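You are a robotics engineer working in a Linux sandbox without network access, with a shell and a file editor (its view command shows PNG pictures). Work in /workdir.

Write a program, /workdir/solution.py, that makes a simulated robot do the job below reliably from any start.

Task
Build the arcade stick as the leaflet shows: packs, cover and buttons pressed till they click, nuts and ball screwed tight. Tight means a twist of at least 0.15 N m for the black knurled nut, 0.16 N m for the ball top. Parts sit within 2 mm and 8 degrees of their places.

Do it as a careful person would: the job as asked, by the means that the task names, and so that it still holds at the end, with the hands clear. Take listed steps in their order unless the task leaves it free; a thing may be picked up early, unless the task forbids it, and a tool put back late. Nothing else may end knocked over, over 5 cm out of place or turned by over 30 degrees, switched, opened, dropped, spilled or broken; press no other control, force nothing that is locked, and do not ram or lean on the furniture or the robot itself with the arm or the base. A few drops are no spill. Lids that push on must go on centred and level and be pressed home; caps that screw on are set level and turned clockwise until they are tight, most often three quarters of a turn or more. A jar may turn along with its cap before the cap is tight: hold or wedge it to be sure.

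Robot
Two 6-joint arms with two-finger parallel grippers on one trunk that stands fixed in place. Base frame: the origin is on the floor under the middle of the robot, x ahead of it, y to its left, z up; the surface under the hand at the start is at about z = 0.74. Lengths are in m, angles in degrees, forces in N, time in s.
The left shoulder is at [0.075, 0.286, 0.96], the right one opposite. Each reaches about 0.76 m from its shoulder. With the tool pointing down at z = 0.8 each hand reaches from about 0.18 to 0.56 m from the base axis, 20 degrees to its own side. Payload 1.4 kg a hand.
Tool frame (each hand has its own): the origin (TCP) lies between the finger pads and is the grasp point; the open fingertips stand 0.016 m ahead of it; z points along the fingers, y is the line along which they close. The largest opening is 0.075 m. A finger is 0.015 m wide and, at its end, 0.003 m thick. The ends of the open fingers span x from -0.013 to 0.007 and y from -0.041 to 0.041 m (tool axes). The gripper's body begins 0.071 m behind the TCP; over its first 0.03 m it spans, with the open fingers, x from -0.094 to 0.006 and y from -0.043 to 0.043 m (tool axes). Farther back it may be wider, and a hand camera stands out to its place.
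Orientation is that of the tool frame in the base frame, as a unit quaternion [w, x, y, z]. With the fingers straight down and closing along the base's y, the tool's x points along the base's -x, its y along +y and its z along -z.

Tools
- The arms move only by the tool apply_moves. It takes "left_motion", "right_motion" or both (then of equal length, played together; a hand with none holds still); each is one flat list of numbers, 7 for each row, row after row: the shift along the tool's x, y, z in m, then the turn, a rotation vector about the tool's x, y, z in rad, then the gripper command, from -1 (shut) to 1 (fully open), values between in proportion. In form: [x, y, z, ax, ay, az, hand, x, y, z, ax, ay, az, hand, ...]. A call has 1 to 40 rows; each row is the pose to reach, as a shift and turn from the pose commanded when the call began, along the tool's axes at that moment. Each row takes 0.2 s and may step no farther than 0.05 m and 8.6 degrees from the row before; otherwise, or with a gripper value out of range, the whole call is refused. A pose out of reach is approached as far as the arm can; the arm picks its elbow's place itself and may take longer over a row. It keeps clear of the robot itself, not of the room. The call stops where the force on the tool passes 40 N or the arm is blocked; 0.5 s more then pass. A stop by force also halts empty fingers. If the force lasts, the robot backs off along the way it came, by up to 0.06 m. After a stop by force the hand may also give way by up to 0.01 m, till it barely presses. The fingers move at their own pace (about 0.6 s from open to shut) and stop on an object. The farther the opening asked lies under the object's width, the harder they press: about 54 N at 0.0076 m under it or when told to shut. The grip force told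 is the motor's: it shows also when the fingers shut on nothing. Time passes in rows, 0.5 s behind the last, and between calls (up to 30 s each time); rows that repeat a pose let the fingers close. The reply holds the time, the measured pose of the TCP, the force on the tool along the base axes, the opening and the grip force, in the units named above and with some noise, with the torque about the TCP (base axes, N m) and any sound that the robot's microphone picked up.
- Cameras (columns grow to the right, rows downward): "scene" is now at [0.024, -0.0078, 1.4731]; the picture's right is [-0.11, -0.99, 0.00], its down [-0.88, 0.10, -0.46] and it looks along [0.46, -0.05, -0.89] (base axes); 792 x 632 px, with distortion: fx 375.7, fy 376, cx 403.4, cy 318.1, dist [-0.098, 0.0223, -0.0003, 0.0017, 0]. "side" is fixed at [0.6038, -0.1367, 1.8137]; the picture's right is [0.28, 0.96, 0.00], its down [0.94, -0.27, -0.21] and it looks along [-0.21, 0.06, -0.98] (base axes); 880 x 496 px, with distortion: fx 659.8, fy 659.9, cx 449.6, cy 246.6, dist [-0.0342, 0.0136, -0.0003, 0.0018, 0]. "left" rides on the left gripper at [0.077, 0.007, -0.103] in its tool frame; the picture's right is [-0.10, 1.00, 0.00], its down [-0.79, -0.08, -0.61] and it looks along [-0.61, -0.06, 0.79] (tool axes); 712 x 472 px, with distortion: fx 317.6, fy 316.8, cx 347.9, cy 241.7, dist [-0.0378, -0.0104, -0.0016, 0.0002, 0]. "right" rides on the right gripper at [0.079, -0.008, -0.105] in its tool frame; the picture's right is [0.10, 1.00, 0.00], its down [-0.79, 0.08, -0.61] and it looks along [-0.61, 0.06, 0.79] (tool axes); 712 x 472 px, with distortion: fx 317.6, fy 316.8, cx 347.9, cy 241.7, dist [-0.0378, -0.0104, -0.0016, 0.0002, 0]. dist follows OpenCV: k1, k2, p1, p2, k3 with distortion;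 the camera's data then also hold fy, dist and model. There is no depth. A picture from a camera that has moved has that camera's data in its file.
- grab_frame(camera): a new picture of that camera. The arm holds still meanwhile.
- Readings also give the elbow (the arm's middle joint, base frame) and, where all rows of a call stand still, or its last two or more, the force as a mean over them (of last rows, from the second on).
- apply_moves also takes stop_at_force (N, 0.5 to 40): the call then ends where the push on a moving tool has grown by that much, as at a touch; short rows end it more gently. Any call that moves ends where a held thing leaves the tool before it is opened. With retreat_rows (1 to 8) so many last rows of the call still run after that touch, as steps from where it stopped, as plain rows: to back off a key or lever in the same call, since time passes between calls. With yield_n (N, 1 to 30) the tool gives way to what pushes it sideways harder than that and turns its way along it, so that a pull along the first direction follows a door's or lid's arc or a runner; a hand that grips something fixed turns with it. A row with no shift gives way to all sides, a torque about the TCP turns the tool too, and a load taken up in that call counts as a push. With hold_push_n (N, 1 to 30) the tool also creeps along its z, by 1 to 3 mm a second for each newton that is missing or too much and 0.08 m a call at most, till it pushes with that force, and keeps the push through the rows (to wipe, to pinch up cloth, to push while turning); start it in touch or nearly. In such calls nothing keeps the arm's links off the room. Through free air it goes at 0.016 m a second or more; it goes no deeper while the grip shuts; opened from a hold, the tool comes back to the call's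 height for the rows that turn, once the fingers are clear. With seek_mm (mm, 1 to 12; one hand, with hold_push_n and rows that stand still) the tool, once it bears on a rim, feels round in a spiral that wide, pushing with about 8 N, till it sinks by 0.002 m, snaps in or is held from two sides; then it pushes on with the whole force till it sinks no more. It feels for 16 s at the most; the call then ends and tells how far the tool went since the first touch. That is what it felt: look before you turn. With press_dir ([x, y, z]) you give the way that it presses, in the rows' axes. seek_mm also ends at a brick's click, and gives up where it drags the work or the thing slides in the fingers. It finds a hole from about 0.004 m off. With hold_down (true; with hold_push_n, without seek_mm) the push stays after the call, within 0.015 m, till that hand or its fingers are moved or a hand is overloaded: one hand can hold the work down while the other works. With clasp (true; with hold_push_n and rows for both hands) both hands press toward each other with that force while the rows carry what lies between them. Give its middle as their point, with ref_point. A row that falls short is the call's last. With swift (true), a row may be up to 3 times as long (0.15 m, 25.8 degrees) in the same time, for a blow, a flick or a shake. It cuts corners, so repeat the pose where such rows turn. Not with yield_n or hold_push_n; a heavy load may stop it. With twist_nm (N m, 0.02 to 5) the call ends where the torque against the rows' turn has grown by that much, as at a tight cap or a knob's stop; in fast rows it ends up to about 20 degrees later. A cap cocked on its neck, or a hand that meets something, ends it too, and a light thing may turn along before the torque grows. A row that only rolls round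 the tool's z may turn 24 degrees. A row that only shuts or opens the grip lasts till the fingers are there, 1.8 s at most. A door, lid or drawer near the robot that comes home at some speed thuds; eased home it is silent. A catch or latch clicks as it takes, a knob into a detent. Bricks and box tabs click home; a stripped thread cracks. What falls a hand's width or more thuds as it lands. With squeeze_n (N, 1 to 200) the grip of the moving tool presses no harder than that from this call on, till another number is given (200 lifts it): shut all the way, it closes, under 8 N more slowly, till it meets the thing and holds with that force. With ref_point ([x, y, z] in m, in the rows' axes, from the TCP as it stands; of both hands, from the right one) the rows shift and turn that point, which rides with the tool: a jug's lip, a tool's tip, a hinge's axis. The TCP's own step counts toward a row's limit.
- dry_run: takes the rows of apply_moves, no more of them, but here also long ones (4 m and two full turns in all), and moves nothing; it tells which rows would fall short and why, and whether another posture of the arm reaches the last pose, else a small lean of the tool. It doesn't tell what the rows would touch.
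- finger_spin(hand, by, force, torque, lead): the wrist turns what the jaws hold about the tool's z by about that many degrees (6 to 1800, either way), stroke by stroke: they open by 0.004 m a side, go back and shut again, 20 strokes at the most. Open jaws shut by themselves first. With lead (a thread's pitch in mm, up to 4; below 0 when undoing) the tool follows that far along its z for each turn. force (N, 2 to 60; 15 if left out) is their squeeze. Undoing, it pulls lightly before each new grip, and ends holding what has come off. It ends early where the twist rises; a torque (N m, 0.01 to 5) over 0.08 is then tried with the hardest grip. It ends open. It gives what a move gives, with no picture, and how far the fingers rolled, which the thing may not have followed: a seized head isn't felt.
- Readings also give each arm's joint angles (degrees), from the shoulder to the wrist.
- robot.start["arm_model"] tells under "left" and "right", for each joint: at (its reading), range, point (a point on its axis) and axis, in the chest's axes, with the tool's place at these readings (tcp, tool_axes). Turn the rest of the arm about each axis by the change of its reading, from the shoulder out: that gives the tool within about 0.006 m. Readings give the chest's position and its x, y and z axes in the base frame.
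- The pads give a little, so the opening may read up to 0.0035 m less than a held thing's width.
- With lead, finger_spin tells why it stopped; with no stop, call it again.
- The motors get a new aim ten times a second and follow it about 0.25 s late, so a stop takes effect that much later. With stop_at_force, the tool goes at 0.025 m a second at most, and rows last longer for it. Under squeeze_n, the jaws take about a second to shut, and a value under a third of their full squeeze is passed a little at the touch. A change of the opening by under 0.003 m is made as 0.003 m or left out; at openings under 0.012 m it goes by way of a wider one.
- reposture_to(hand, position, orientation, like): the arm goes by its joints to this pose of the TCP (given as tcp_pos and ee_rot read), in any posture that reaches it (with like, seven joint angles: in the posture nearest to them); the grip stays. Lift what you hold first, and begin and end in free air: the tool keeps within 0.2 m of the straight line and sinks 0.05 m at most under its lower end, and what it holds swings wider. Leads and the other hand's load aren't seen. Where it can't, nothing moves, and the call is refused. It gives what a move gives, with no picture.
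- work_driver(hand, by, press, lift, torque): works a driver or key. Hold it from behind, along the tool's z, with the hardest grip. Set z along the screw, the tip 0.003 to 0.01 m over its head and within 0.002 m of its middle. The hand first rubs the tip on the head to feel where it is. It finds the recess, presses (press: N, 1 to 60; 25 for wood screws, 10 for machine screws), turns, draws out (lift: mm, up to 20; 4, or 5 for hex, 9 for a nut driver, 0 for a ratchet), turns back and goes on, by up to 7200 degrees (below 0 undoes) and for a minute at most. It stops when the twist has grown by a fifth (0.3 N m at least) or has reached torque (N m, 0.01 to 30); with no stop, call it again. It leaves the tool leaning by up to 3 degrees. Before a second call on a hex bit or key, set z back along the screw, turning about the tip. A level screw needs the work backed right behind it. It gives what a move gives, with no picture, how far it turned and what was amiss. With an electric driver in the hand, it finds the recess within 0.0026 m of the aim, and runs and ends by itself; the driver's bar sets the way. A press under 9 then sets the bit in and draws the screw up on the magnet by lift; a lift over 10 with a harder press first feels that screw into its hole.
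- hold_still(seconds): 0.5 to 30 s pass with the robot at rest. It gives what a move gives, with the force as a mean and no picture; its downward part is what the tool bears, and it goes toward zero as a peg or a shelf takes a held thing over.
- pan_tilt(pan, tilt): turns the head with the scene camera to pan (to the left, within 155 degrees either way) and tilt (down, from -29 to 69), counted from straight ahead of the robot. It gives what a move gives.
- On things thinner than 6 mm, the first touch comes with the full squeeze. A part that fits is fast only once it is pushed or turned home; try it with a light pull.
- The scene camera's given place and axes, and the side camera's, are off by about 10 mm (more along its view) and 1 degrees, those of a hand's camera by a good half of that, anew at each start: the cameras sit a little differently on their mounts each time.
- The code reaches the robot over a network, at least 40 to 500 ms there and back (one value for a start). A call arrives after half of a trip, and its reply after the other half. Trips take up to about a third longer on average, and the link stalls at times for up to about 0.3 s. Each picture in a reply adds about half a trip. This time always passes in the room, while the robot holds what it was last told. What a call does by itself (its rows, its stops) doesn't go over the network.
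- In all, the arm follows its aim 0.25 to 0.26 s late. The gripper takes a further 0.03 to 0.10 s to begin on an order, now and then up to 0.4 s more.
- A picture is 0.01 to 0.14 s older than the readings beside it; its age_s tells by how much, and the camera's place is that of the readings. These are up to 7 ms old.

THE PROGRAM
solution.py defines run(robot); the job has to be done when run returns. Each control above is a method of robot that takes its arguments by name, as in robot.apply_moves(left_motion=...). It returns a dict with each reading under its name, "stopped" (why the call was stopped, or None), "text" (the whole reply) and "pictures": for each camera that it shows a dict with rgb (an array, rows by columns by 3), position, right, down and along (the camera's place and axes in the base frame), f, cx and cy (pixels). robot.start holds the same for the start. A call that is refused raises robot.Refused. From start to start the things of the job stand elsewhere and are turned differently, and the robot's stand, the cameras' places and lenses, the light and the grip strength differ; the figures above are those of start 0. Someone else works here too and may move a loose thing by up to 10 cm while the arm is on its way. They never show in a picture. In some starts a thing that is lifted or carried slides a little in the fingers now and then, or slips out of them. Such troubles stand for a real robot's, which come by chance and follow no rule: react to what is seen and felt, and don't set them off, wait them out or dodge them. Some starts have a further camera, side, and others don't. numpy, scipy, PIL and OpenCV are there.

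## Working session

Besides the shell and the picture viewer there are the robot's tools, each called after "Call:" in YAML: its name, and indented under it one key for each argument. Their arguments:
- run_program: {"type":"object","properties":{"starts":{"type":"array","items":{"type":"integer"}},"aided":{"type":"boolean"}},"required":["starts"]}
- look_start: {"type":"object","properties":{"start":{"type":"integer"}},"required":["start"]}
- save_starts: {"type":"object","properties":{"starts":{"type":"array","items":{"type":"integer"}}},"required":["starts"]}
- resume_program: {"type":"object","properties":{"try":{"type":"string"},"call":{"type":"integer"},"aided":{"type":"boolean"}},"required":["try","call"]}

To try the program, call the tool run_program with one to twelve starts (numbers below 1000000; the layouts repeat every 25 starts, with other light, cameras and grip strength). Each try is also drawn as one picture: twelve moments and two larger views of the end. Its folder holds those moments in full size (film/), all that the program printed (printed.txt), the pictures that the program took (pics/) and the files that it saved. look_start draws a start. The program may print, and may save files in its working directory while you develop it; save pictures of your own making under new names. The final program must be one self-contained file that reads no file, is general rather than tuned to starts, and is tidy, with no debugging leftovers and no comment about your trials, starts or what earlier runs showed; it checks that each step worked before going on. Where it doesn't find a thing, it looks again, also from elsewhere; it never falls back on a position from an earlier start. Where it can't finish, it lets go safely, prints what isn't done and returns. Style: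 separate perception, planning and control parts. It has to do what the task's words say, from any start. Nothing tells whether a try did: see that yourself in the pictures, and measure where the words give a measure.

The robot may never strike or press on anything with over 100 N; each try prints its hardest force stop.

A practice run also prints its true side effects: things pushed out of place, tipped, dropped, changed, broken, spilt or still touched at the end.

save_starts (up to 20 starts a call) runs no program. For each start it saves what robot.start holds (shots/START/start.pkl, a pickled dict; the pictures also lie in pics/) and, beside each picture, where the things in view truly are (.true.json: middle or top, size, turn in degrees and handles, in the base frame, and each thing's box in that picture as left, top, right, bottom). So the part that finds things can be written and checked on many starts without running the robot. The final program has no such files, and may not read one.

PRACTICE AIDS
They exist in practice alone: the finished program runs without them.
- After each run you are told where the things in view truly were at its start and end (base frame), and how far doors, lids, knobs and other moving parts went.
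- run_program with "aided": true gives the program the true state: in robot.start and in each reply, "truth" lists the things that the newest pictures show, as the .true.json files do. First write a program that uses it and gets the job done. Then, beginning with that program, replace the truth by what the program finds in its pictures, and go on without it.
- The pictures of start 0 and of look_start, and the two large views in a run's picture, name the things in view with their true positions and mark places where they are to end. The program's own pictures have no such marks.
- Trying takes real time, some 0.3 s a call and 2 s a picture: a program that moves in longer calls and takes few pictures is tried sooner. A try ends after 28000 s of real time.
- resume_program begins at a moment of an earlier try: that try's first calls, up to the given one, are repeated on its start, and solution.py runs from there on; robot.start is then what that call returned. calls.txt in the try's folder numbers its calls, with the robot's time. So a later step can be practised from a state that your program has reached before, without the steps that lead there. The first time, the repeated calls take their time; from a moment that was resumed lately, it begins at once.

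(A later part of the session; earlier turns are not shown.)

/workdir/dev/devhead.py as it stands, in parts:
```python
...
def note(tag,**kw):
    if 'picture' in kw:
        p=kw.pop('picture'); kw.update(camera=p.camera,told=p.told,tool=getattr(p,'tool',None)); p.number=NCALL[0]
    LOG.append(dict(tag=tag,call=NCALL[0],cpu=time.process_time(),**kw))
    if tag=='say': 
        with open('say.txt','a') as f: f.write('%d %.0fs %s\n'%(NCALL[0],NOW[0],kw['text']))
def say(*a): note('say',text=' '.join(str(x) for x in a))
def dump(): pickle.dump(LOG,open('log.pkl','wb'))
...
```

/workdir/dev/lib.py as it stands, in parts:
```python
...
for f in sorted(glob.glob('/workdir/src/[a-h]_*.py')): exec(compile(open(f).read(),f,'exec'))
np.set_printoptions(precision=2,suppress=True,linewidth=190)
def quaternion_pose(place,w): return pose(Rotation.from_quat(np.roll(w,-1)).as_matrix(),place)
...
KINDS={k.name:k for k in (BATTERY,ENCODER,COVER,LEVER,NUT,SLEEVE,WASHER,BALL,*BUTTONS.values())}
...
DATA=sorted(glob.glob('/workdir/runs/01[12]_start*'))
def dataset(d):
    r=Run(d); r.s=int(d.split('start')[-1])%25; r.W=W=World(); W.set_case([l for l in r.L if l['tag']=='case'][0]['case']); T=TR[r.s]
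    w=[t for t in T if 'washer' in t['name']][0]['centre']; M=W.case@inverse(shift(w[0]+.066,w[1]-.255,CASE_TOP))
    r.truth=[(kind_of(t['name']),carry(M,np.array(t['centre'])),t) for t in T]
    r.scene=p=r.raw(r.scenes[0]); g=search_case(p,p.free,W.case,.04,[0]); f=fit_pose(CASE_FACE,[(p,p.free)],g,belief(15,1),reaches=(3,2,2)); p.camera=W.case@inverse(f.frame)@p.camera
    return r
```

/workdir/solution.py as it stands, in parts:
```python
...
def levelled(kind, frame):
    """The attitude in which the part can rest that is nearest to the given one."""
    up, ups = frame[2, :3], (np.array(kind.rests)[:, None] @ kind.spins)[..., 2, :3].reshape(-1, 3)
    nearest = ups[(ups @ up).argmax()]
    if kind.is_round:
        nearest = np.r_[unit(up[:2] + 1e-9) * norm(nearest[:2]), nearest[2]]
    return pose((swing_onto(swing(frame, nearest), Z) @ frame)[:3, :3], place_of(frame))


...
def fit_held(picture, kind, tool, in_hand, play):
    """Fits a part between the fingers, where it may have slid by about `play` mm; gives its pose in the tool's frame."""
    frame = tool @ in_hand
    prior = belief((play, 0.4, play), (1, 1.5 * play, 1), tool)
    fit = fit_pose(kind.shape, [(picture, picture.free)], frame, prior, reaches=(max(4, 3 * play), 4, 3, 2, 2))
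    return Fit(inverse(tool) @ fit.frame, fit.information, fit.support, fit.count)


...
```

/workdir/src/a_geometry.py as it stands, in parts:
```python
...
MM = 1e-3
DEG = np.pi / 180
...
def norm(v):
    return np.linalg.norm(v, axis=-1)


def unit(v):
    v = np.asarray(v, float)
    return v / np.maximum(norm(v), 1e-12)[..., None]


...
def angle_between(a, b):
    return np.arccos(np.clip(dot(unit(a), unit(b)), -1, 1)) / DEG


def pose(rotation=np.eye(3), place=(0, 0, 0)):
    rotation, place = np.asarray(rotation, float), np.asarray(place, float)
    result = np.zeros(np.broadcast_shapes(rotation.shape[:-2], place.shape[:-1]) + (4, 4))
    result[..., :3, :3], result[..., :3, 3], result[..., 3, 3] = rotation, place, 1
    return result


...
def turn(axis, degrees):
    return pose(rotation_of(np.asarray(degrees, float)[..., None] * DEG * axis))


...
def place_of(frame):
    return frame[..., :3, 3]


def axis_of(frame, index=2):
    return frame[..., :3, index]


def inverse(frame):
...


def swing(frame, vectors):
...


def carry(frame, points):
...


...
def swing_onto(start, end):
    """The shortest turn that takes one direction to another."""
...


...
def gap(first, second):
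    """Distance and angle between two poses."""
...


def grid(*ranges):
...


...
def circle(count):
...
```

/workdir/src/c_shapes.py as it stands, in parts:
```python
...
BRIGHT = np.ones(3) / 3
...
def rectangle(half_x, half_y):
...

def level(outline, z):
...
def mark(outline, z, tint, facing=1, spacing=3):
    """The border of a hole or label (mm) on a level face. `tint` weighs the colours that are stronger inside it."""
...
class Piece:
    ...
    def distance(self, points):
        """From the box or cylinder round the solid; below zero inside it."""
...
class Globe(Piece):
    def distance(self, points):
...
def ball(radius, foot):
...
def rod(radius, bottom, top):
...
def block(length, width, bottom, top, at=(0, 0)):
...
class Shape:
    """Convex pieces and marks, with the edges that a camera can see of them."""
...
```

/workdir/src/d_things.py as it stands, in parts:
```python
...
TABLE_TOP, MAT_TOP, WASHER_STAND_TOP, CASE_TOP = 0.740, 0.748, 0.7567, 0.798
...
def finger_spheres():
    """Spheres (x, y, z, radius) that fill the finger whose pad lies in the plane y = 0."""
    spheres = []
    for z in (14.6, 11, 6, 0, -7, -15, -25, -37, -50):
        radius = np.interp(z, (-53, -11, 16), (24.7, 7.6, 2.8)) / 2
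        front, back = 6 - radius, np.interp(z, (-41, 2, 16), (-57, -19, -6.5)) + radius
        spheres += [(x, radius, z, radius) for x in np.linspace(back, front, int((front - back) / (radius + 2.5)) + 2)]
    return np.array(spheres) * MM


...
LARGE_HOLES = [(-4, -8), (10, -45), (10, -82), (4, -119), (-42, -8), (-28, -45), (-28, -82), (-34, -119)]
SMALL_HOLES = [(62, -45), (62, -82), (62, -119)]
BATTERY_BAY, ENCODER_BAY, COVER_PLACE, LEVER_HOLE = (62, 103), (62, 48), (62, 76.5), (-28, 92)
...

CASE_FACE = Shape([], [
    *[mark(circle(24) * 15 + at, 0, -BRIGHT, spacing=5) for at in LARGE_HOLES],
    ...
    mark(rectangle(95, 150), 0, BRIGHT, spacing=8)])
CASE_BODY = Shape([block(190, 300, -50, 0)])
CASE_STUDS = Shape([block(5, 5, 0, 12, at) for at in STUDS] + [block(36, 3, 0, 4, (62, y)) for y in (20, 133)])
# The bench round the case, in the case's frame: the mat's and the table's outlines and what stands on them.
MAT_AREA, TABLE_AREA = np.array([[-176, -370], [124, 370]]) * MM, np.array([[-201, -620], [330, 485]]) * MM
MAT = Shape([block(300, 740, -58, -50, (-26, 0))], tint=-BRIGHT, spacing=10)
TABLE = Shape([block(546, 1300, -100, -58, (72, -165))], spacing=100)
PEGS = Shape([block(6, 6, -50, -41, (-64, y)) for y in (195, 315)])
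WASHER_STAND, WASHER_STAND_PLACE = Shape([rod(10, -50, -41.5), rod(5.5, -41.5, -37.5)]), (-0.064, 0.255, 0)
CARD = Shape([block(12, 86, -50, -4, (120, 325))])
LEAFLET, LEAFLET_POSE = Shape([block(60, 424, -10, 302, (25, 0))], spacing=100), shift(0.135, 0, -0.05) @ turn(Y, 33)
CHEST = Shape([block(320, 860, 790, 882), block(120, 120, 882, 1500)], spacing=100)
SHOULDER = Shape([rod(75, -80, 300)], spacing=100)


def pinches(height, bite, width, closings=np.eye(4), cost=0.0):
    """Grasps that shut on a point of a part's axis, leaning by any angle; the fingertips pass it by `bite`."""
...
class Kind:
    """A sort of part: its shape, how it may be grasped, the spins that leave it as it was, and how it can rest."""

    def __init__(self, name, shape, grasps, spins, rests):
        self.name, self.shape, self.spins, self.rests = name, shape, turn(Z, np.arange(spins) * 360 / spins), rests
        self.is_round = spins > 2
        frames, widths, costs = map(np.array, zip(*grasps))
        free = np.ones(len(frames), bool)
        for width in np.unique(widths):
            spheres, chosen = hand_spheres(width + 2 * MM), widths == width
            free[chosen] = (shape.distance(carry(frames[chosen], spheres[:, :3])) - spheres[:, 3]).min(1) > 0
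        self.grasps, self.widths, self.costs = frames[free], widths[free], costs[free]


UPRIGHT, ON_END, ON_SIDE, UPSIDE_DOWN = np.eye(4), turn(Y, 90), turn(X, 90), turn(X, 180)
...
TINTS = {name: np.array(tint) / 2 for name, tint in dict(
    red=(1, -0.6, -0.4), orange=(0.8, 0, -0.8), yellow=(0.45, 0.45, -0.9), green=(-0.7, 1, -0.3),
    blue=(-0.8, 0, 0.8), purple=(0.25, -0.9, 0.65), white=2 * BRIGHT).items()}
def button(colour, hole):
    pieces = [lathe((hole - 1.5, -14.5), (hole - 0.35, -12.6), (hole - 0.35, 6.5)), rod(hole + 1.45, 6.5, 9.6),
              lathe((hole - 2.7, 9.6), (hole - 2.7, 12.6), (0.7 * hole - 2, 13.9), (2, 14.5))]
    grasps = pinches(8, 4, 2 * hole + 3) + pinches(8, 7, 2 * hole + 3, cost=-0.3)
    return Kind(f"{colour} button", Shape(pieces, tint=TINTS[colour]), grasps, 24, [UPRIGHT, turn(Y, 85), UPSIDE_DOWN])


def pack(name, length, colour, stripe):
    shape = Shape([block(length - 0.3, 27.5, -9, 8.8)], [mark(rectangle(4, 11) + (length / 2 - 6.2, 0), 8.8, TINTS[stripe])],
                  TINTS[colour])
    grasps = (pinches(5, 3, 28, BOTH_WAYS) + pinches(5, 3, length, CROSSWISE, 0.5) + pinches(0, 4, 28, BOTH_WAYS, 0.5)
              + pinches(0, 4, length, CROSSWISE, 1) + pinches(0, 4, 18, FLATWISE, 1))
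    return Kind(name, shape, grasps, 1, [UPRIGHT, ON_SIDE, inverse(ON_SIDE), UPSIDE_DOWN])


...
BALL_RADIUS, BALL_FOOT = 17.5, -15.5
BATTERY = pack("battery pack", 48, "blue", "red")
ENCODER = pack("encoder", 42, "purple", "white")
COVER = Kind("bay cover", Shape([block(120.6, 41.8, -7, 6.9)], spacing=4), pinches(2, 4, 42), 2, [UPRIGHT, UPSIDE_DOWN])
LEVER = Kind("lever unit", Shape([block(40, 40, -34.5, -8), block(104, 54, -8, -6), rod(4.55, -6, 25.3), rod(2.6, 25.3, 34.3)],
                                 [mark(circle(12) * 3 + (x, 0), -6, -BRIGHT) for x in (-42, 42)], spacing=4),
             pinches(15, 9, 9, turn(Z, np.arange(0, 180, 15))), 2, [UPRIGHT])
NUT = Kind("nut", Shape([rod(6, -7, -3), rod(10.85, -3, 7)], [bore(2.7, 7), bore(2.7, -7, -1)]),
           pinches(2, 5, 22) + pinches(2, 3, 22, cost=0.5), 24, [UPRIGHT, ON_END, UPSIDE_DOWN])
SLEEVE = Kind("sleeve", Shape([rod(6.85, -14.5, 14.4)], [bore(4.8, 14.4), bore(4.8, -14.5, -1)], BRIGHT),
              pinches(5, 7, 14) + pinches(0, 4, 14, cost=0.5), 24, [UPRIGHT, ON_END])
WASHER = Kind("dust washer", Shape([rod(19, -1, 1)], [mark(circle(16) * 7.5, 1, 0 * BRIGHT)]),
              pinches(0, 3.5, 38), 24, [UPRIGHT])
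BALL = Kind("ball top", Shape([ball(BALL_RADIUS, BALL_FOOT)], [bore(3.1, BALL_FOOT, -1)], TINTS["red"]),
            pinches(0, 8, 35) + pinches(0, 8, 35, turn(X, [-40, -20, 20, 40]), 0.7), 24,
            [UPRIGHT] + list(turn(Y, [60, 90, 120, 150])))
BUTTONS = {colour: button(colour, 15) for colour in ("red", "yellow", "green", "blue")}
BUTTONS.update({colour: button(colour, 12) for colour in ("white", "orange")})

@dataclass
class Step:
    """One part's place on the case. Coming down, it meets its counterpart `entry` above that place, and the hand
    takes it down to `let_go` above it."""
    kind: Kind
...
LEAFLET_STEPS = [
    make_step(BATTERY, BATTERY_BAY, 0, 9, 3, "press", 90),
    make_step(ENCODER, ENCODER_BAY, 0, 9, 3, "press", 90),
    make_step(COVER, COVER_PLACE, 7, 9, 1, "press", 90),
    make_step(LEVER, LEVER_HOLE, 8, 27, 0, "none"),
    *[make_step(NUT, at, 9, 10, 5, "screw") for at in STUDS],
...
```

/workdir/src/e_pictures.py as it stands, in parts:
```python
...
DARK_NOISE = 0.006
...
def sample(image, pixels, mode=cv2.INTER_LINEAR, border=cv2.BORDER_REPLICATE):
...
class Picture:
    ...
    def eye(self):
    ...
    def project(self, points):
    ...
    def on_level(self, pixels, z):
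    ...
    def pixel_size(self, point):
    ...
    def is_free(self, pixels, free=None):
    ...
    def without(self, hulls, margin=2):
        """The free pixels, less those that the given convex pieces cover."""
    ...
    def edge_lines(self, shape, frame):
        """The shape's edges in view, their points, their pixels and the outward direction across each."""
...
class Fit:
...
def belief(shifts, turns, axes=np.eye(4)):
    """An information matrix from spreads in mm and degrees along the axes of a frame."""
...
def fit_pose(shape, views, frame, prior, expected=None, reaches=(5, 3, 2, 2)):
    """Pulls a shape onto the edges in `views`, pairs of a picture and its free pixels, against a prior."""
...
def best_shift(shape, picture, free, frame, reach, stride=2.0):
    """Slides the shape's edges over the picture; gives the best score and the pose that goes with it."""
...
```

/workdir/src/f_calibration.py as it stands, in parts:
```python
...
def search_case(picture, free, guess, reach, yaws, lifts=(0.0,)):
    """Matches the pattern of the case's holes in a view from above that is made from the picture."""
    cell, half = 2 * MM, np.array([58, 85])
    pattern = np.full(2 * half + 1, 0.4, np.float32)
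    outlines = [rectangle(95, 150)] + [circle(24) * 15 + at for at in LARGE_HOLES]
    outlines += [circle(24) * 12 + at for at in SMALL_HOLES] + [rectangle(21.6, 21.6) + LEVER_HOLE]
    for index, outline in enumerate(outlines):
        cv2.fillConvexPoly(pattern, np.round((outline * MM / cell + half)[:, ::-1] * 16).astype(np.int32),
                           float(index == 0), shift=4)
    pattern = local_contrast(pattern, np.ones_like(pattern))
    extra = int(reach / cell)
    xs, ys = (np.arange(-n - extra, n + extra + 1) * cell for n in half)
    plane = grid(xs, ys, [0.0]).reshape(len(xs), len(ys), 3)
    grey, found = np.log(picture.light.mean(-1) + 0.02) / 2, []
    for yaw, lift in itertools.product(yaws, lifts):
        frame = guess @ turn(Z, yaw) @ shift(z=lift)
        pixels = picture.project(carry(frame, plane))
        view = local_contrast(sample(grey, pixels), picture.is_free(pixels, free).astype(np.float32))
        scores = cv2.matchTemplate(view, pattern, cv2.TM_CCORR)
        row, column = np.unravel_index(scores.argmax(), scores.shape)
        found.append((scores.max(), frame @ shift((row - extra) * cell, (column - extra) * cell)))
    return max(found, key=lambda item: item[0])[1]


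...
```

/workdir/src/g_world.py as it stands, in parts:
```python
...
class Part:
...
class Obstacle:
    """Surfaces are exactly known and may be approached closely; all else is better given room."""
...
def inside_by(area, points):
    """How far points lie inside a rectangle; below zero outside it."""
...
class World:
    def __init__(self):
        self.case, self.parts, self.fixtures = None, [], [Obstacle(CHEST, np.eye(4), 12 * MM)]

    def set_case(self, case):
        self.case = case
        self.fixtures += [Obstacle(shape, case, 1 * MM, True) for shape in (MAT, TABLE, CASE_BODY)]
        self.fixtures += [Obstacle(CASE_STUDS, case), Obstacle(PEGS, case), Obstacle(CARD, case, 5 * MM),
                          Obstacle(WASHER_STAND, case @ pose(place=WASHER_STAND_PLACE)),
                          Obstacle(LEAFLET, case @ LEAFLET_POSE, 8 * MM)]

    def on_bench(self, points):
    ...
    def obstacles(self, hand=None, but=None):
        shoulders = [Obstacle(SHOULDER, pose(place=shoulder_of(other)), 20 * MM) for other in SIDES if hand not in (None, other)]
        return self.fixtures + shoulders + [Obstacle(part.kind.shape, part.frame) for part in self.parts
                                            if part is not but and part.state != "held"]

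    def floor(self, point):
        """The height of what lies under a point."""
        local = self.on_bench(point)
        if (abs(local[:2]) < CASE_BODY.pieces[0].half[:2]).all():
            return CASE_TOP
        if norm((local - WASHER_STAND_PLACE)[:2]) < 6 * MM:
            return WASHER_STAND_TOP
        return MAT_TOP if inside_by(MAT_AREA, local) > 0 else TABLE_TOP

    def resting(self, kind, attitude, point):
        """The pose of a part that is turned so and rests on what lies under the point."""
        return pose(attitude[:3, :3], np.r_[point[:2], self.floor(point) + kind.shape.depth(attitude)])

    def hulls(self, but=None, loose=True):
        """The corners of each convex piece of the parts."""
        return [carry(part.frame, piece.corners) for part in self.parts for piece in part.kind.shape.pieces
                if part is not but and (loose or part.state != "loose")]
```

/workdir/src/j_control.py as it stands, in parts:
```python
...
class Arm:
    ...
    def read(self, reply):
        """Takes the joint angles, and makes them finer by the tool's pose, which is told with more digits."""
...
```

```bash
cd /workdir && python3 - <<'EOF'
s=open('src/d_things.py').read()
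s=s.replace("""    for z in (14.6, 11, 6, 0, -7, -15, -25, -37, -50):
        radius = np.interp(z, (-53, -11, 16), (24.7, 7.6, 2.8)) / 2
        front, back = 6 - radius, np.interp(z, (-41, 2, 16), (-57, -19, -6.5)) + radius
""","""    for z in (14.6, 11, 6, 0, -7, -15, -25, -37, -50, -62):
        radius = np.interp(z, (-53, -11, 16), (24.7, 7.6, 2.8)) / 2
        front, back = 6 - radius, np.interp(z, (-62, -41, 2, 16), (-82, -57, -19, -6.5)) + radius
""")
a=s.index("CASE_FACE = Shape"); b=s.index("CASE_BODY =")
s=s[:a]+'''CASE_HOLES = ([circle(24) * 15 + at for at in LARGE_HOLES] + [circle(24) * 12 + at for at in SMALL_HOLES]
              + [rectangle(21.6, 21.6) + LEVER_HOLE, rectangle(14.5, 24.5) + BATTERY_BAY, rectangle(14.5, 21.5) + ENCODER_BAY])
CASE_STRIPE, CASE_RIM = rectangle(2.1, 72) + (-75.8, -57.5), rectangle(95, 150)
CASE_FACE = Shape([], [*[mark(hole, 0, -BRIGHT, spacing=5) for hole in CASE_HOLES],
                       mark(CASE_STRIPE, 0, -Y, spacing=8), mark(CASE_RIM, 0, BRIGHT, spacing=8)])
'''+s[b:]
s=s.replace("""MAT_AREA, TABLE_AREA = np.array([[-176, -370], [124, 370]]) * MM, np.array([[-201, -620], [330, 485]]) * MM
""","""CASE_AREA, MAT_AREA, TABLE_AREA = np.array([[[-95, -150], [95, 150]], [[-176, -370], [124, 370]],
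                                            [[-201, -700], [330, 485]]]) * MM
""")
s=s.replace("""CHEST = Shape([block(320, 860, 790, 882), block(120, 120, 882, 1500)], spacing=100)
SHOULDER = Shape([rod(75, -80, 300)], spacing=100)
""","""CHEST = Shape([block(320, 860, 800, 856), block(120, 120, 856, 1500)], spacing=100)
SHOULDER, PARKED_ARM = Shape([rod(58, -100, 70)], spacing=100), Shape([rod(75, -80, 300)], spacing=100)
""")
s=s.replace('''    def __init__(self, name, shape, grasps, spins, rests):
        self.name, self.shape, self.spins, self.rests = name, shape, turn(Z, np.arange(spins) * 360 / spins), rests
        self.is_round = spins > 2
''','''    def __init__(self, name, colour, shape, grasps, spins, rests):
        self.name, self.colour, self.shape, self.rests = name, colour, shape, rests
        self.spins, self.is_round = turn(Z, np.arange(spins) * 360 / spins), spins > 2
''')
s=s.replace('Kind(f"{colour} button", Shape','Kind(f"{colour} button", colour, Shape').replace("Kind(name, shape, grasps, 1","Kind(name, colour, shape, grasps, 1")
s=s.replace('Kind("bay cover", ','Kind("bay cover", "black", ').replace('Kind("lever unit", ','Kind("lever unit", "grey", ').replace('Kind("nut", ','Kind("nut", "black", ').replace('Kind("sleeve", ','Kind("sleeve", "white", ').replace('Kind("dust washer", ','Kind("dust washer", "black", ').replace('Kind("ball top", ','Kind("ball top", "red", ')
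s=s.replace("""pinches(2, 4, 42), 2, [UPRIGHT, UPSIDE_DOWN])""","""pinches(2, 4, 42), 2, [UPRIGHT])""")
s=s.replace("[UPRIGHT] + list(turn(Y, [60, 90, 120, 150])))","[UPRIGHT, ON_END])")
open('src/d_things.py','w').write(s)

s=open('src/f_calibration.py').read()
s=s.replace("""    outlines = [rectangle(95, 150)] + [circle(24) * 15 + at for at in LARGE_HOLES]
    outlines += [circle(24) * 12 + at for at in SMALL_HOLES] + [rectangle(21.6, 21.6) + LEVER_HOLE]
    for index, outline in enumerate(outlines):
""","""    for index, outline in enumerate([CASE_RIM] + CASE_HOLES[:-2]):
""")
open('src/f_calibration.py','w').write(s)

s=open('src/g_world.py').read()
s=s.replace("Obstacle(SHOULDER, pose","Obstacle(PARKED_ARM, pose")
a=s.index("    def floor(self"); b=s.index("    def resting(")
s=s[:a]+'''    def floor(self, point):
        """The height of what lies under a point."""
        local = self.on_bench(point)
        if inside_by(CASE_AREA, local) > 0:
            return CASE_TOP
        if norm((local - WASHER_STAND_PLACE)[:2]) < 6 * MM:
            return WASHER_STAND_TOP
        return MAT_TOP if inside_by(MAT_AREA, local) > 0 else TABLE_TOP

'''+s[b:]
s=s.replace("""        self.fixtures += [Obstacle(shape, case, 1 * MM, True) for shape in (MAT, TABLE, CASE_BODY)]
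        self.fixtures += [Obstacle(CASE_STUDS, case), Obstacle(PEGS, case), Obstacle(CARD, case, 5 * MM),
                          Obstacle(WASHER_STAND, case @ pose(place=WASHER_STAND_PLACE)),
                          Obstacle(LEAFLET, case @ LEAFLET_POSE, 8 * MM)]
""","""        self.uprights = [Obstacle(CASE_BODY, case, 1 * MM, True), Obstacle(CASE_STUDS, case), Obstacle(PEGS, case),
                         Obstacle(CARD, case, 5 * MM), Obstacle(WASHER_STAND, case @ pose(place=WASHER_STAND_PLACE)),
                         Obstacle(LEAFLET, case @ LEAFLET_POSE, 8 * MM)]
        self.fixtures += [Obstacle(shape, case, 1 * MM, True) for shape in (MAT, TABLE)] + self.uprights
""")
s=s.replace("self.case, self.parts, self.fixtures = None, [], [Obstacle(CHEST, np.eye(4), 12 * MM)]","self.case, self.parts, self.uprights, self.fixtures = None, [], [], [Obstacle(CHEST, np.eye(4), 8 * MM)]")
s+='''
'''
open('src/g_world.py','w').write(s)
EOF
cat > src/h_parts.py <<'EOF'
# ======================================================================================================================
# Perception: the parts
# ======================================================================================================================

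CELL = 2 * MM
HUES = dict(red=5, orange=36, yellow=55, green=130, blue=-144, purple=-86)
HUE_CIRCLE = np.exp(2j * np.pi * np.arange(3) / 3) * np.sqrt(2 / 3)


def likeness(colour, departure):
    """How well departures from the bare surface's colour (as logarithms) suit a part of this colour, from 0 to 1."""
    brightness, chroma = departure.mean(-1), departure @ HUE_CIRCLE
    if colour in HUES:
        off_hue = np.angle(chroma * np.exp(-1j * HUES[colour] * DEG), deg=True)
        return np.clip(abs(chroma) / 0.5 - 0.3, 0, 1) * np.exp(-0.5 * (off_hue / 11) ** 2)
    shade = dict(white=brightness / 0.7, black=-brightness / 1.2, grey=abs(brightness) / 0.4)[colour]
    return np.clip(shade, 0, 1) * np.clip(2 - abs(chroma) / 0.25, 0, 1)


def blurred(image, weights, width):
    """A weighted mean over a neighbourhood that is `width` cells wide."""
    weights = weights.astype(np.float32)[..., None]
    stack = np.dstack([image.reshape(weights.shape[:2] + (-1,)) * weights, weights]).astype(np.float32)
    coarse = max(1, int(width / 2))
    small = cv2.GaussianBlur(cv2.resize(stack, None, fx=1 / coarse, fy=1 / coarse, interpolation=cv2.INTER_AREA), (0, 0), width / coarse)
    stack = cv2.resize(small, stack.shape[1::-1])
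    return (stack[..., :-1] / (stack[..., -1:] + 1e-4)).reshape(image.shape)


class Overview:
    """A picture as seen from above: how each cell of the bench departs from the colour of the bare surface there."""

    def __init__(self, world, picture):
        self.world, self.picture = world, picture
        xs, ys = (np.arange(low - 0.03, high + 0.03, CELL) for low, high in TABLE_AREA.T)
        cells = grid(xs, ys, [0.0]).reshape(len(xs), len(ys), 3)
        case, mat, table = (inside_by(area, cells) for area in (CASE_AREA, MAT_AREA, TABLE_AREA))
        cells[case < 0, 2] = MAT_TOP - CASE_TOP
        self.places = carry(world.case, cells)
        self.pixels = picture.project(self.places)
        uprights = [carry(thing.frame, piece.corners) for thing in world.uprights for piece in thing.shape.pieces]
        marks = [carry(world.case, level(outline, 0)) for outline in CASE_HOLES + [CASE_STRIPE]]
        self.shown = np.where(case < 0, picture.is_free(self.pixels, picture.without(uprights, 1)),
                              picture.is_free(self.pixels, picture.without(uprights[1:], 1)))
        self.plain = self.shown & ((case < 0) | picture.is_free(self.pixels, picture.without(marks, 2)))
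        self.plain &= (abs(case) > 3 * MM) & (abs(mat + 1 * MM) > 3 * MM) & (table > 3 * MM)
        colours = np.log(sample(picture.light, self.pixels) + DARK_NOISE)
        self.ground = np.zeros_like(colours)
        for surface in (case > 0, (case <= 0) & (mat > 0), mat <= 0):
            bare = self.plain & surface
            if bare.any():
                usual = np.median(colours[bare], 0)
                ground = usual
                for tolerance in (1.0, 0.6, 0.35):
                    ground = usual + blurred(colours - usual, bare & (norm(colours - ground) < tolerance), 14)
                self.ground[surface] = ground[surface]
        self.departure = colours - self.ground

    def spots(self, kind, free, count):
        """The pixels and places at which the bench looks most like this kind of part."""
        usable = (self.shown if kind.colour in HUES else self.plain) & self.picture.is_free(self.pixels, free)
        like, width = likeness(kind.colour, self.departure), 0.6 * np.ptp(kind.shape.corners, axis=0)[:2].min() / 2 / CELL
        response = blurred(like * usable, 0.4 + 0.6 * usable, width) - 0.8 * blurred(like, usable, 3 * width)
        found = []
        while len(found) < count and response.max() > 0.06:
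            cell = np.unravel_index(response.argmax(), response.shape)
            found.append(cell)
            cv2.circle(response, tuple(map(int, cell[::-1])), int(kind.shape.radius / CELL), 0, -1)
        return [self.places[cell] for cell in found]

    def colour_match(self, kind, frame):
        """How well the colour within a part's outline suits it."""
        _, _, pixels, _ = self.picture.edge_lines(kind.shape, frame)
        outline = cv2.convexHull(pixels.astype(np.float32))[:, 0]
        middle = (outline.max(0) + outline.min(0)) / 2
        inner = middle + (outline - middle) * np.array([0.3, 0.55, 0.8])[:, None, None]
        cell = np.unravel_index(norm(self.pixels - middle).argmin(), self.shown.shape)
        departure = np.log(sample(self.picture.light, inner) + DARK_NOISE) - self.ground[cell]
        return likeness(kind.colour, departure).mean()


def levelled(kind, frame):
    """The attitude in which the part can rest that is nearest to the given one."""
    up, ups = frame[2, :3], (np.array(kind.rests)[:, None] @ kind.spins)[..., 2, :3].reshape(-1, 3)
    nearest = ups[(ups @ up).argmax()]
    if kind.is_round:
        nearest = np.r_[unit(up[:2] + 1e-9) * norm(nearest[:2]), nearest[2]]
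    return pose((swing_onto(swing(frame, nearest), Z) @ frame)[:3, :3], place_of(frame))


def likely_attitudes(world, kind, point):
    """The ways in which a part may lie at a point; at the mat's edge it may lean outward."""
    yaws = turn(Z, np.arange(0, 360, 15))
    groups = [yaws[:24 // len(kind.spins) if abs(rest[2, 2]) > 0.99 else 24] @ rest for rest in kind.rests]
    local = world.on_bench(point)
    insides = np.r_[local[:2] - MAT_AREA[0], MAT_AREA[1] - local[:2]]
    if abs(insides.min()) < kind.shape.radius + 8 * MM and kind.shape.radius < 0.04:
        hinge = swing(world.case, np.array([-Y, X, Y, -X])[insides.argmin()])
        groups += [turn(hinge, tilt) @ groups[0] for tilt in ((15, 30, 45) if kind.is_round else (18,))]
    return np.concatenate(groups[:1] if kind is BALL else groups)


def refine_resting(world, kind, frame, views, reaches=(5, 3, 2, 2)):
    """Fits a loose part. It lies flat unless the pictures say otherwise."""
    flat = world.resting(kind, levelled(kind, frame), place_of(frame))
    if kind is BALL:
        return fit_pose(BARE_BALL, views, frame, belief((10, 10, 2), 0.01), reaches=reaches)
    fit = fit_pose(kind.shape, views, flat, belief((10, 10, 0.4), (1, 1, 25)), reaches=reaches)
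    leaning = fit_pose(kind.shape, views, frame, belief((10, 10, 3), (15, 15, 25)), reaches=reaches)
    return leaning if leaning.support > fit.support + 0.05 else fit


def recognise(world, kind, views, point, reach):
    """The best fit of a kind of part, in whatever attitude, within reach of a point as the last view shows it."""
    picture, free = views[-1]
    size = picture.pixel_size(point)
    stride, found = max(1.2, kind.shape.radius / size / 7), []
    for attitude in likely_attitudes(world, kind, point):
        frame = world.resting(kind, attitude, point)
        frame[:3, 3] = picture.on_level(picture.project(point), frame[2, 3])[0]
        score, frame = best_shift(kind.shape, picture, free, frame, reach / size, stride)
        place = picture.on_level(picture.project(place_of(frame)), world.resting(kind, attitude, place_of(frame))[2, 3])[0]
        found.append((score, pose(attitude[:3, :3], place)))
    found.sort(key=lambda item: -item[0])
    starts = []
    for score, frame in found:
        if len(starts) < 4 and score >= 0.55 * found[0][0] and all(gap(frame, other)[1] > 24 for other in starts):
            starts.append(frame)
    fits = [refine_resting(world, kind, frame, views, (max(3, round(2 * stride)), 3, 2, 2)) for frame in starts or [found[0][1]]]
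    return max(fits, key=lambda fit: fit.support)


def fit_held(picture, kind, tool, in_hand, play):
    """Fits a part between the fingers, where it may have slid by about `play` mm; gives its pose in the tool's frame."""
    frame = tool @ in_hand
    prior = belief((play, 0.4, play), (1, 1.5 * play, 1), tool)
    fit = fit_pose(kind.shape, [(picture, picture.free)], frame, prior, reaches=(max(4, 3 * play), 4, 3, 2, 2))
    return Fit(inverse(tool) @ fit.frame, fit.information, fit.support, fit.count)


EOF
python3 - <<'EOF'
s=open('/workdir/src/d_things.py').read()
s=s.replace("BUTTONS = {colour","BARE_BALL = Shape([ball(BALL_RADIUS, 0.3 - BALL_RADIUS)], tint=TINTS[\"red\"])\nBUTTONS = {colour")
open('/workdir/src/d_things.py','w').write(s)
EOF
cat > dev/t_spots.py <<'EOF'
exec(open('dev/lib.py').read())
import collections
RANK=collections.defaultdict(list)
for d in DATA:
    r=dataset(d); W=r.W; t0=time.time(); O=Overview(W,r.scene); t1=time.time(); out=[]
    for k in KINDS.values():
        sp=O.spots(k,r.scene.free,8)
        for kk,c,t in r.truth:
            if kk is not k: continue
            c2=r.scene.on_level(r.scene.project(c),MAT_TOP)[0]; ds=[norm((s-c2)[:2]) for s in sp] or [1]; i=int(np.argmin(ds))
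            RANK[k.name].append((i if ds[i]<max(.014,k.shape.radius*.7) else -1,round(ds[i]/MM),r.s))
print(t1-t0,time.time()-t1)
for n,v in RANK.items(): print(n,dict(collections.Counter(x[0] for x in v)),'maxd',max(x[1] for x in v if x[0]>=0),'missing',[x[1:] for x in v if x[0]<0])
EOF
python3 dev/t_spots.py
```

```text
0.15917158126831055 0.13142657279968262
battery pack {1: 2, 2: 21, 3: 1} maxd 15 missing []
encoder {0: 24} maxd 13 missing []
bay cover {0: 3, 1: 20, 2: 1} maxd 42 missing []
lever unit {5: 3, -1: 12, 4: 5, 3: 2, 2: 1, 6: 1} maxd 41 missing [(49, 2), (48, 7), (53, 8), (48, 11), (43, 12), (63, 14), (42, 16), (48, 18), (42, 21), (49, 22), (47, 23), (45, 24)]
nut {0: 23, 1: 19, 3: 1, 2: 4, 4: 1} maxd 4 missing []
sleeve {-1: 9, 6: 4, 3: 1, 7: 1, 5: 4, 4: 2, 0: 1, 2: 1, 1: 1} maxd 10 missing [(270, 0), (78, 2), (122, 6), (211, 8), (102, 14), (48, 16), (49, 17), (50, 19), (215, 22)]Traceback (most recent call last):
  File "/workdir/dev/t_spots.py", line 13, in <module>
    for n,v in RANK.items(): print(n,dict(collections.Counter(x[0] for x in v)),'maxd',max(x[1] for x in v if x[0]>=0),'missing',[x[1:] for x in v if x[0]<0])
                                                                                       ~~~^^^^^^^^^^^^^^^^^^^^^^^^^^^^
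ValueError: max() iterable argument is empty
```

```bash
cd /workdir && python3 - <<'EOF'
s=open('src/h_parts.py').read()
s=s.replace("grey=abs(brightness) / 0.4)","grey=brightness / 0.4)")
s=s.replace("def fit_held(",'''def find_parts(world, picture, wanted, least_support):
    """Looks for the wanted kinds of part, plainest first, wherever no part is known to be; adds them to the world."""
    overview, wanted = Overview(world, picture), list(wanted)
    stand = carry(world.case, WASHER_STAND_PLACE) * [1, 1, 0] + WASHER_STAND_TOP * Z
    for kinds in SEARCH_ORDER:
        kinds = [kind for kind in kinds if kind in wanted]
        free, found = picture.without(world.hulls(), 1), []
        for kind in kinds:
            spots = overview.spots(kind, free, sum(map(wanted.count, kinds)) + 2) + [stand] * (kind is WASHER)
            for spot in spots:
                fit = recognise(world, kind, [(picture, free)], spot, max(8 * MM, 0.7 * kind.shape.radius))
                colour = overview.colour_match(kind, fit.frame)
                found.append((fit.support + 0.3 * colour, colour, kind, fit))
                note("candidate", kind=kind.name, fit=fit, colour=colour)  # dev
        for _, colour, kind, fit in sorted(found, key=lambda item: -item[0]):
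            if kind in wanted and fit.support > least_support and colour > 0.2 and world.is_vacant(fit.frame):
                wanted.remove(kind)
                world.parts.append(Part(kind, fit.frame, support=fit.support))


def fit_held(''')
open('src/h_parts.py','w').write(s)
s=open('src/d_things.py').read()
s=s.replace('''

@dataclass
class Step:''','''SEARCH_ORDER = [(BALL, BUTTONS["red"]), (BATTERY, BUTTONS["blue"]), (ENCODER,), (BUTTONS["green"],), (BUTTONS["yellow"],),
                (BUTTONS["orange"],), (COVER,), (BUTTONS["white"],), (LEVER,), (WASHER,), (NUT,), (SLEEVE,)]


@dataclass
class Step:''')
open('src/d_things.py','w').write(s)
s=open('src/g_world.py').read()
s=s.replace("    def hulls(",'''    def is_vacant(self, frame, but=None):
        return all(part.kind.shape.distance(carry(inverse(part.frame), place_of(frame))) > 2 * MM
                   for part in self.parts if part is not but and part.state != "held")

    def hulls(''')
open('src/g_world.py','w').write(s)
s=open('dev/lib.py').read()
s=s.replace("np.set_printoptions","NOTES=[]\ndef note(tag,**kw): NOTES.append(dict(tag=tag,**kw))\ndef say(*a): pass\nnp.set_printoptions",1)
open('dev/lib.py','w').write(s)
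EOF
cat > dev/t_find.py <<'EOF'
exec(open('dev/lib.py').read())
import collections
ims=[]; ALL=[]
for d in DATA[int(sys.argv[1])::int(sys.argv[2])]:
    r=dataset(d); W=r.W; t0=time.time(); NOTES.clear(); wanted=[s.kind for s in LEAFLET_STEPS]; find_parts(W,r.scene,wanted,.25); out=[]
    for k,c,t in r.truth:
        ps=[p for p in W.parts if p.kind is k]; ds=[norm(place_of(p.frame)-c) for p in ps] or [1]; i=int(np.argmin(ds))
        if ds[i]>.01: out.append('MISS %s t%d d%.0f'%(k.name,t['tilt'],ds[i]/MM))
        else:
            tilt=angle_between(axis_of(ps[i].frame),Z)
            if k is not BALL and abs(tilt-t['tilt'])>15: out.append('tilt %s %d/%d'%(k.name,tilt,t['tilt']))
    for n in NOTES:
        ds=[(norm(place_of(n['fit'].frame)-c),k.name) for k,c,t in r.truth]; dd,kn=min(ds)
        ALL.append((n['kind'],kn if dd<.012 else 'none',n['fit'].support,n['colour']))
    print(r.s,'%.1fs'%(time.time()-t0),len(W.parts),out,flush=True)
    pickle.dump([(p.kind.name,p.frame,p.support) for p in W.parts],open('/tmp/found%d.pkl'%r.s,'wb'))
pickle.dump(ALL,open('/tmp/all%s.pkl'%sys.argv[1],'wb'))
EOF
export OMP_NUM_THREADS=1 OPENBLAS_NUM_THREADS=1; (python3 dev/t_find.py 0 2 > /tmp/o0 2>&1 & python3 dev/t_find.py 1 2 > /tmp/o1 2>&1; wait); sort -n /tmp/o0 /tmp/o1
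```

```text
0 3.9s 20 ['MISS sleeve t0 d398', 'MISS white button t0 d149', 'MISS white button t0 d10', 'tilt red button 98/0', 'tilt green button 85/0']
2 4.0s 20 ['MISS lever unit t0 d18', 'MISS sleeve t0 d901', 'tilt dust washer 18/0', 'tilt battery pack 168/21', 'tilt white button 155/0', 'tilt orange button 85/0', 'tilt white button 145/0', 'tilt red button 85/21', 'tilt yellow button 85/0', 'tilt green button 96/23']
3 3.9s 20 ['MISS sleeve t0 d536', 'MISS white button t0 d220', 'tilt white button 179/0', 'tilt red button 98/0', 'tilt green button 85/0', 'tilt blue button 85/0']
4 4.0s 20 ['MISS lever unit t0 d36', 'MISS sleeve t0 d716', 'tilt white button 151/0', 'MISS white button t0 d176', 'tilt red button 85/0', 'tilt green button 98/0', 'tilt blue button 98/0']
5 3.9s 20 ['tilt white button 168/0', 'tilt white button 156/0', 'tilt yellow button 165/0']
6 3.9s 20 ['MISS lever unit t0 d34', 'MISS sleeve t90 d791', 'MISS white button t85 d246', 'MISS orange button t0 d13', 'tilt white button 154/0', 'tilt yellow button 153/0', 'tilt green button 98/0', 'tilt blue button 179/0']
7 4.4s 19 ['MISS lever unit t0 d37', 'MISS sleeve t0 d1002', 'tilt nut 89/0', 'MISS orange button t0 d1000', 'tilt white button 139/0', 'tilt red button 85/0', 'tilt yellow button 85/0', 'tilt green button 179/0', 'tilt blue button 85/0']
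8 4.6s 20 ['MISS sleeve t0 d549', 'tilt battery pack 179/0', 'tilt nut 21/0', 'MISS white button t0 d17', 'tilt orange button 85/0', 'tilt white button 85/0', 'tilt red button 84/0', 'tilt yellow button 84/0', 'tilt green button 85/0', 'tilt blue button 99/0']
9 4.6s 20 ['tilt nut 38/90', 'tilt white button 144/0', 'tilt white button 170/0', 'tilt red button 99/0', 'tilt yellow button 84/20', 'tilt green button 98/0']
10 4.6s 20 ['tilt nut 0/43', 'tilt white button 85/0', 'tilt white button 85/0']
11 4.6s 20 ['tilt nut 27/47', 'tilt white button 148/0', 'tilt orange button 84/0', 'tilt white button 150/0', 'tilt red button 171/0']
12 4.5s 20 ['MISS lever unit t0 d11', 'MISS sleeve t90 d618', 'tilt nut 68/50', 'tilt nut 0/51', 'tilt white button 160/0', 'MISS white button t0 d132', 'tilt yellow button 85/0']
13 4.8s 20 ['tilt battery pack 160/0', 'MISS ball top t0 d443', 'MISS white button t0 d20', 'tilt white button 148/0', 'MISS red button t0 d236', 'tilt blue button 98/0']
14 4.7s 20 ['MISS lever unit t0 d11', 'MISS sleeve t0 d568', 'tilt dust washer 15/0', 'tilt nut 90/0', 'MISS white button t0 d120', 'tilt orange button 85/0', 'tilt white button 85/0', 'tilt red button 98/0', 'tilt green button 85/0', 'tilt blue button 179/21']
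15 4.7s 20 ['MISS lever unit t0 d36', 'MISS sleeve t0 d36', 'tilt white button 152/0', 'tilt orange button 94/0', 'MISS white button t0 d284', 'tilt red button 97/0', 'tilt yellow button 159/0']
16 4.5s 20 ['MISS sleeve t0 d988', 'MISS ball top t0 d228', 'tilt white button 159/0', 'tilt orange button 165/0', 'tilt white button 152/0', 'MISS red button t0 d86', 'tilt green button 85/21', 'tilt blue button 94/21']
17 4.6s 20 ['MISS sleeve t0 d496', 'MISS white button t0 d397', 'MISS orange button t0 d11', 'MISS white button t0 d550', 'tilt red button 98/0', 'tilt green button 85/0']
18 4.4s 20 ['MISS lever unit t0 d927', 'MISS sleeve t90 d240', 'tilt dust washer 16/0', 'MISS ball top t0 d433', 'tilt white button 171/0', 'tilt white button 160/0', 'tilt green button 97/0']
19 4.6s 20 ['tilt lever unit 17/0', 'MISS sleeve t0 d552', 'MISS battery pack t0 d635', 'tilt nut 22/43', 'tilt white button 144/0', 'tilt orange button 85/0', 'tilt white button 155/0', 'tilt yellow button 85/0', 'tilt blue button 85/0']
20 4.6s 20 ['MISS lever unit t0 d924', 'MISS sleeve t0 d67', 'MISS white button t85 d316', 'tilt white button 153/0', 'tilt green button 85/0']
21 4.6s 20 ['MISS lever unit t0 d39', 'MISS sleeve t90 d126', 'MISS ball top t0 d123', 'MISS white button t0 d11']
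22 4.5s 20 ['MISS sleeve t0 d929', 'tilt nut 24/0', 'MISS white button t0 d14', 'tilt orange button 85/0', 'tilt white button 155/0', 'tilt red button 98/0', 'tilt yellow button 85/0', 'tilt green button 98/0', 'tilt blue button 99/0']
23 4.5s 20 ['MISS sleeve t90 d287', 'tilt nut 16/46', 'tilt white button 158/0', 'MISS orange button t0 d13', 'tilt white button 162/0', 'tilt red button 96/0', 'tilt yellow button 96/0', 'tilt green button 179/0', 'tilt blue button 179/0']
24 4.6s 20 ['MISS nut t90 d113', 'tilt white button 165/0', 'tilt orange button 161/0', 'tilt white button 165/85', 'tilt red button 98/0', 'tilt yellow button 85/0', 'tilt green button 168/0', 'tilt blue button 95/21']
```

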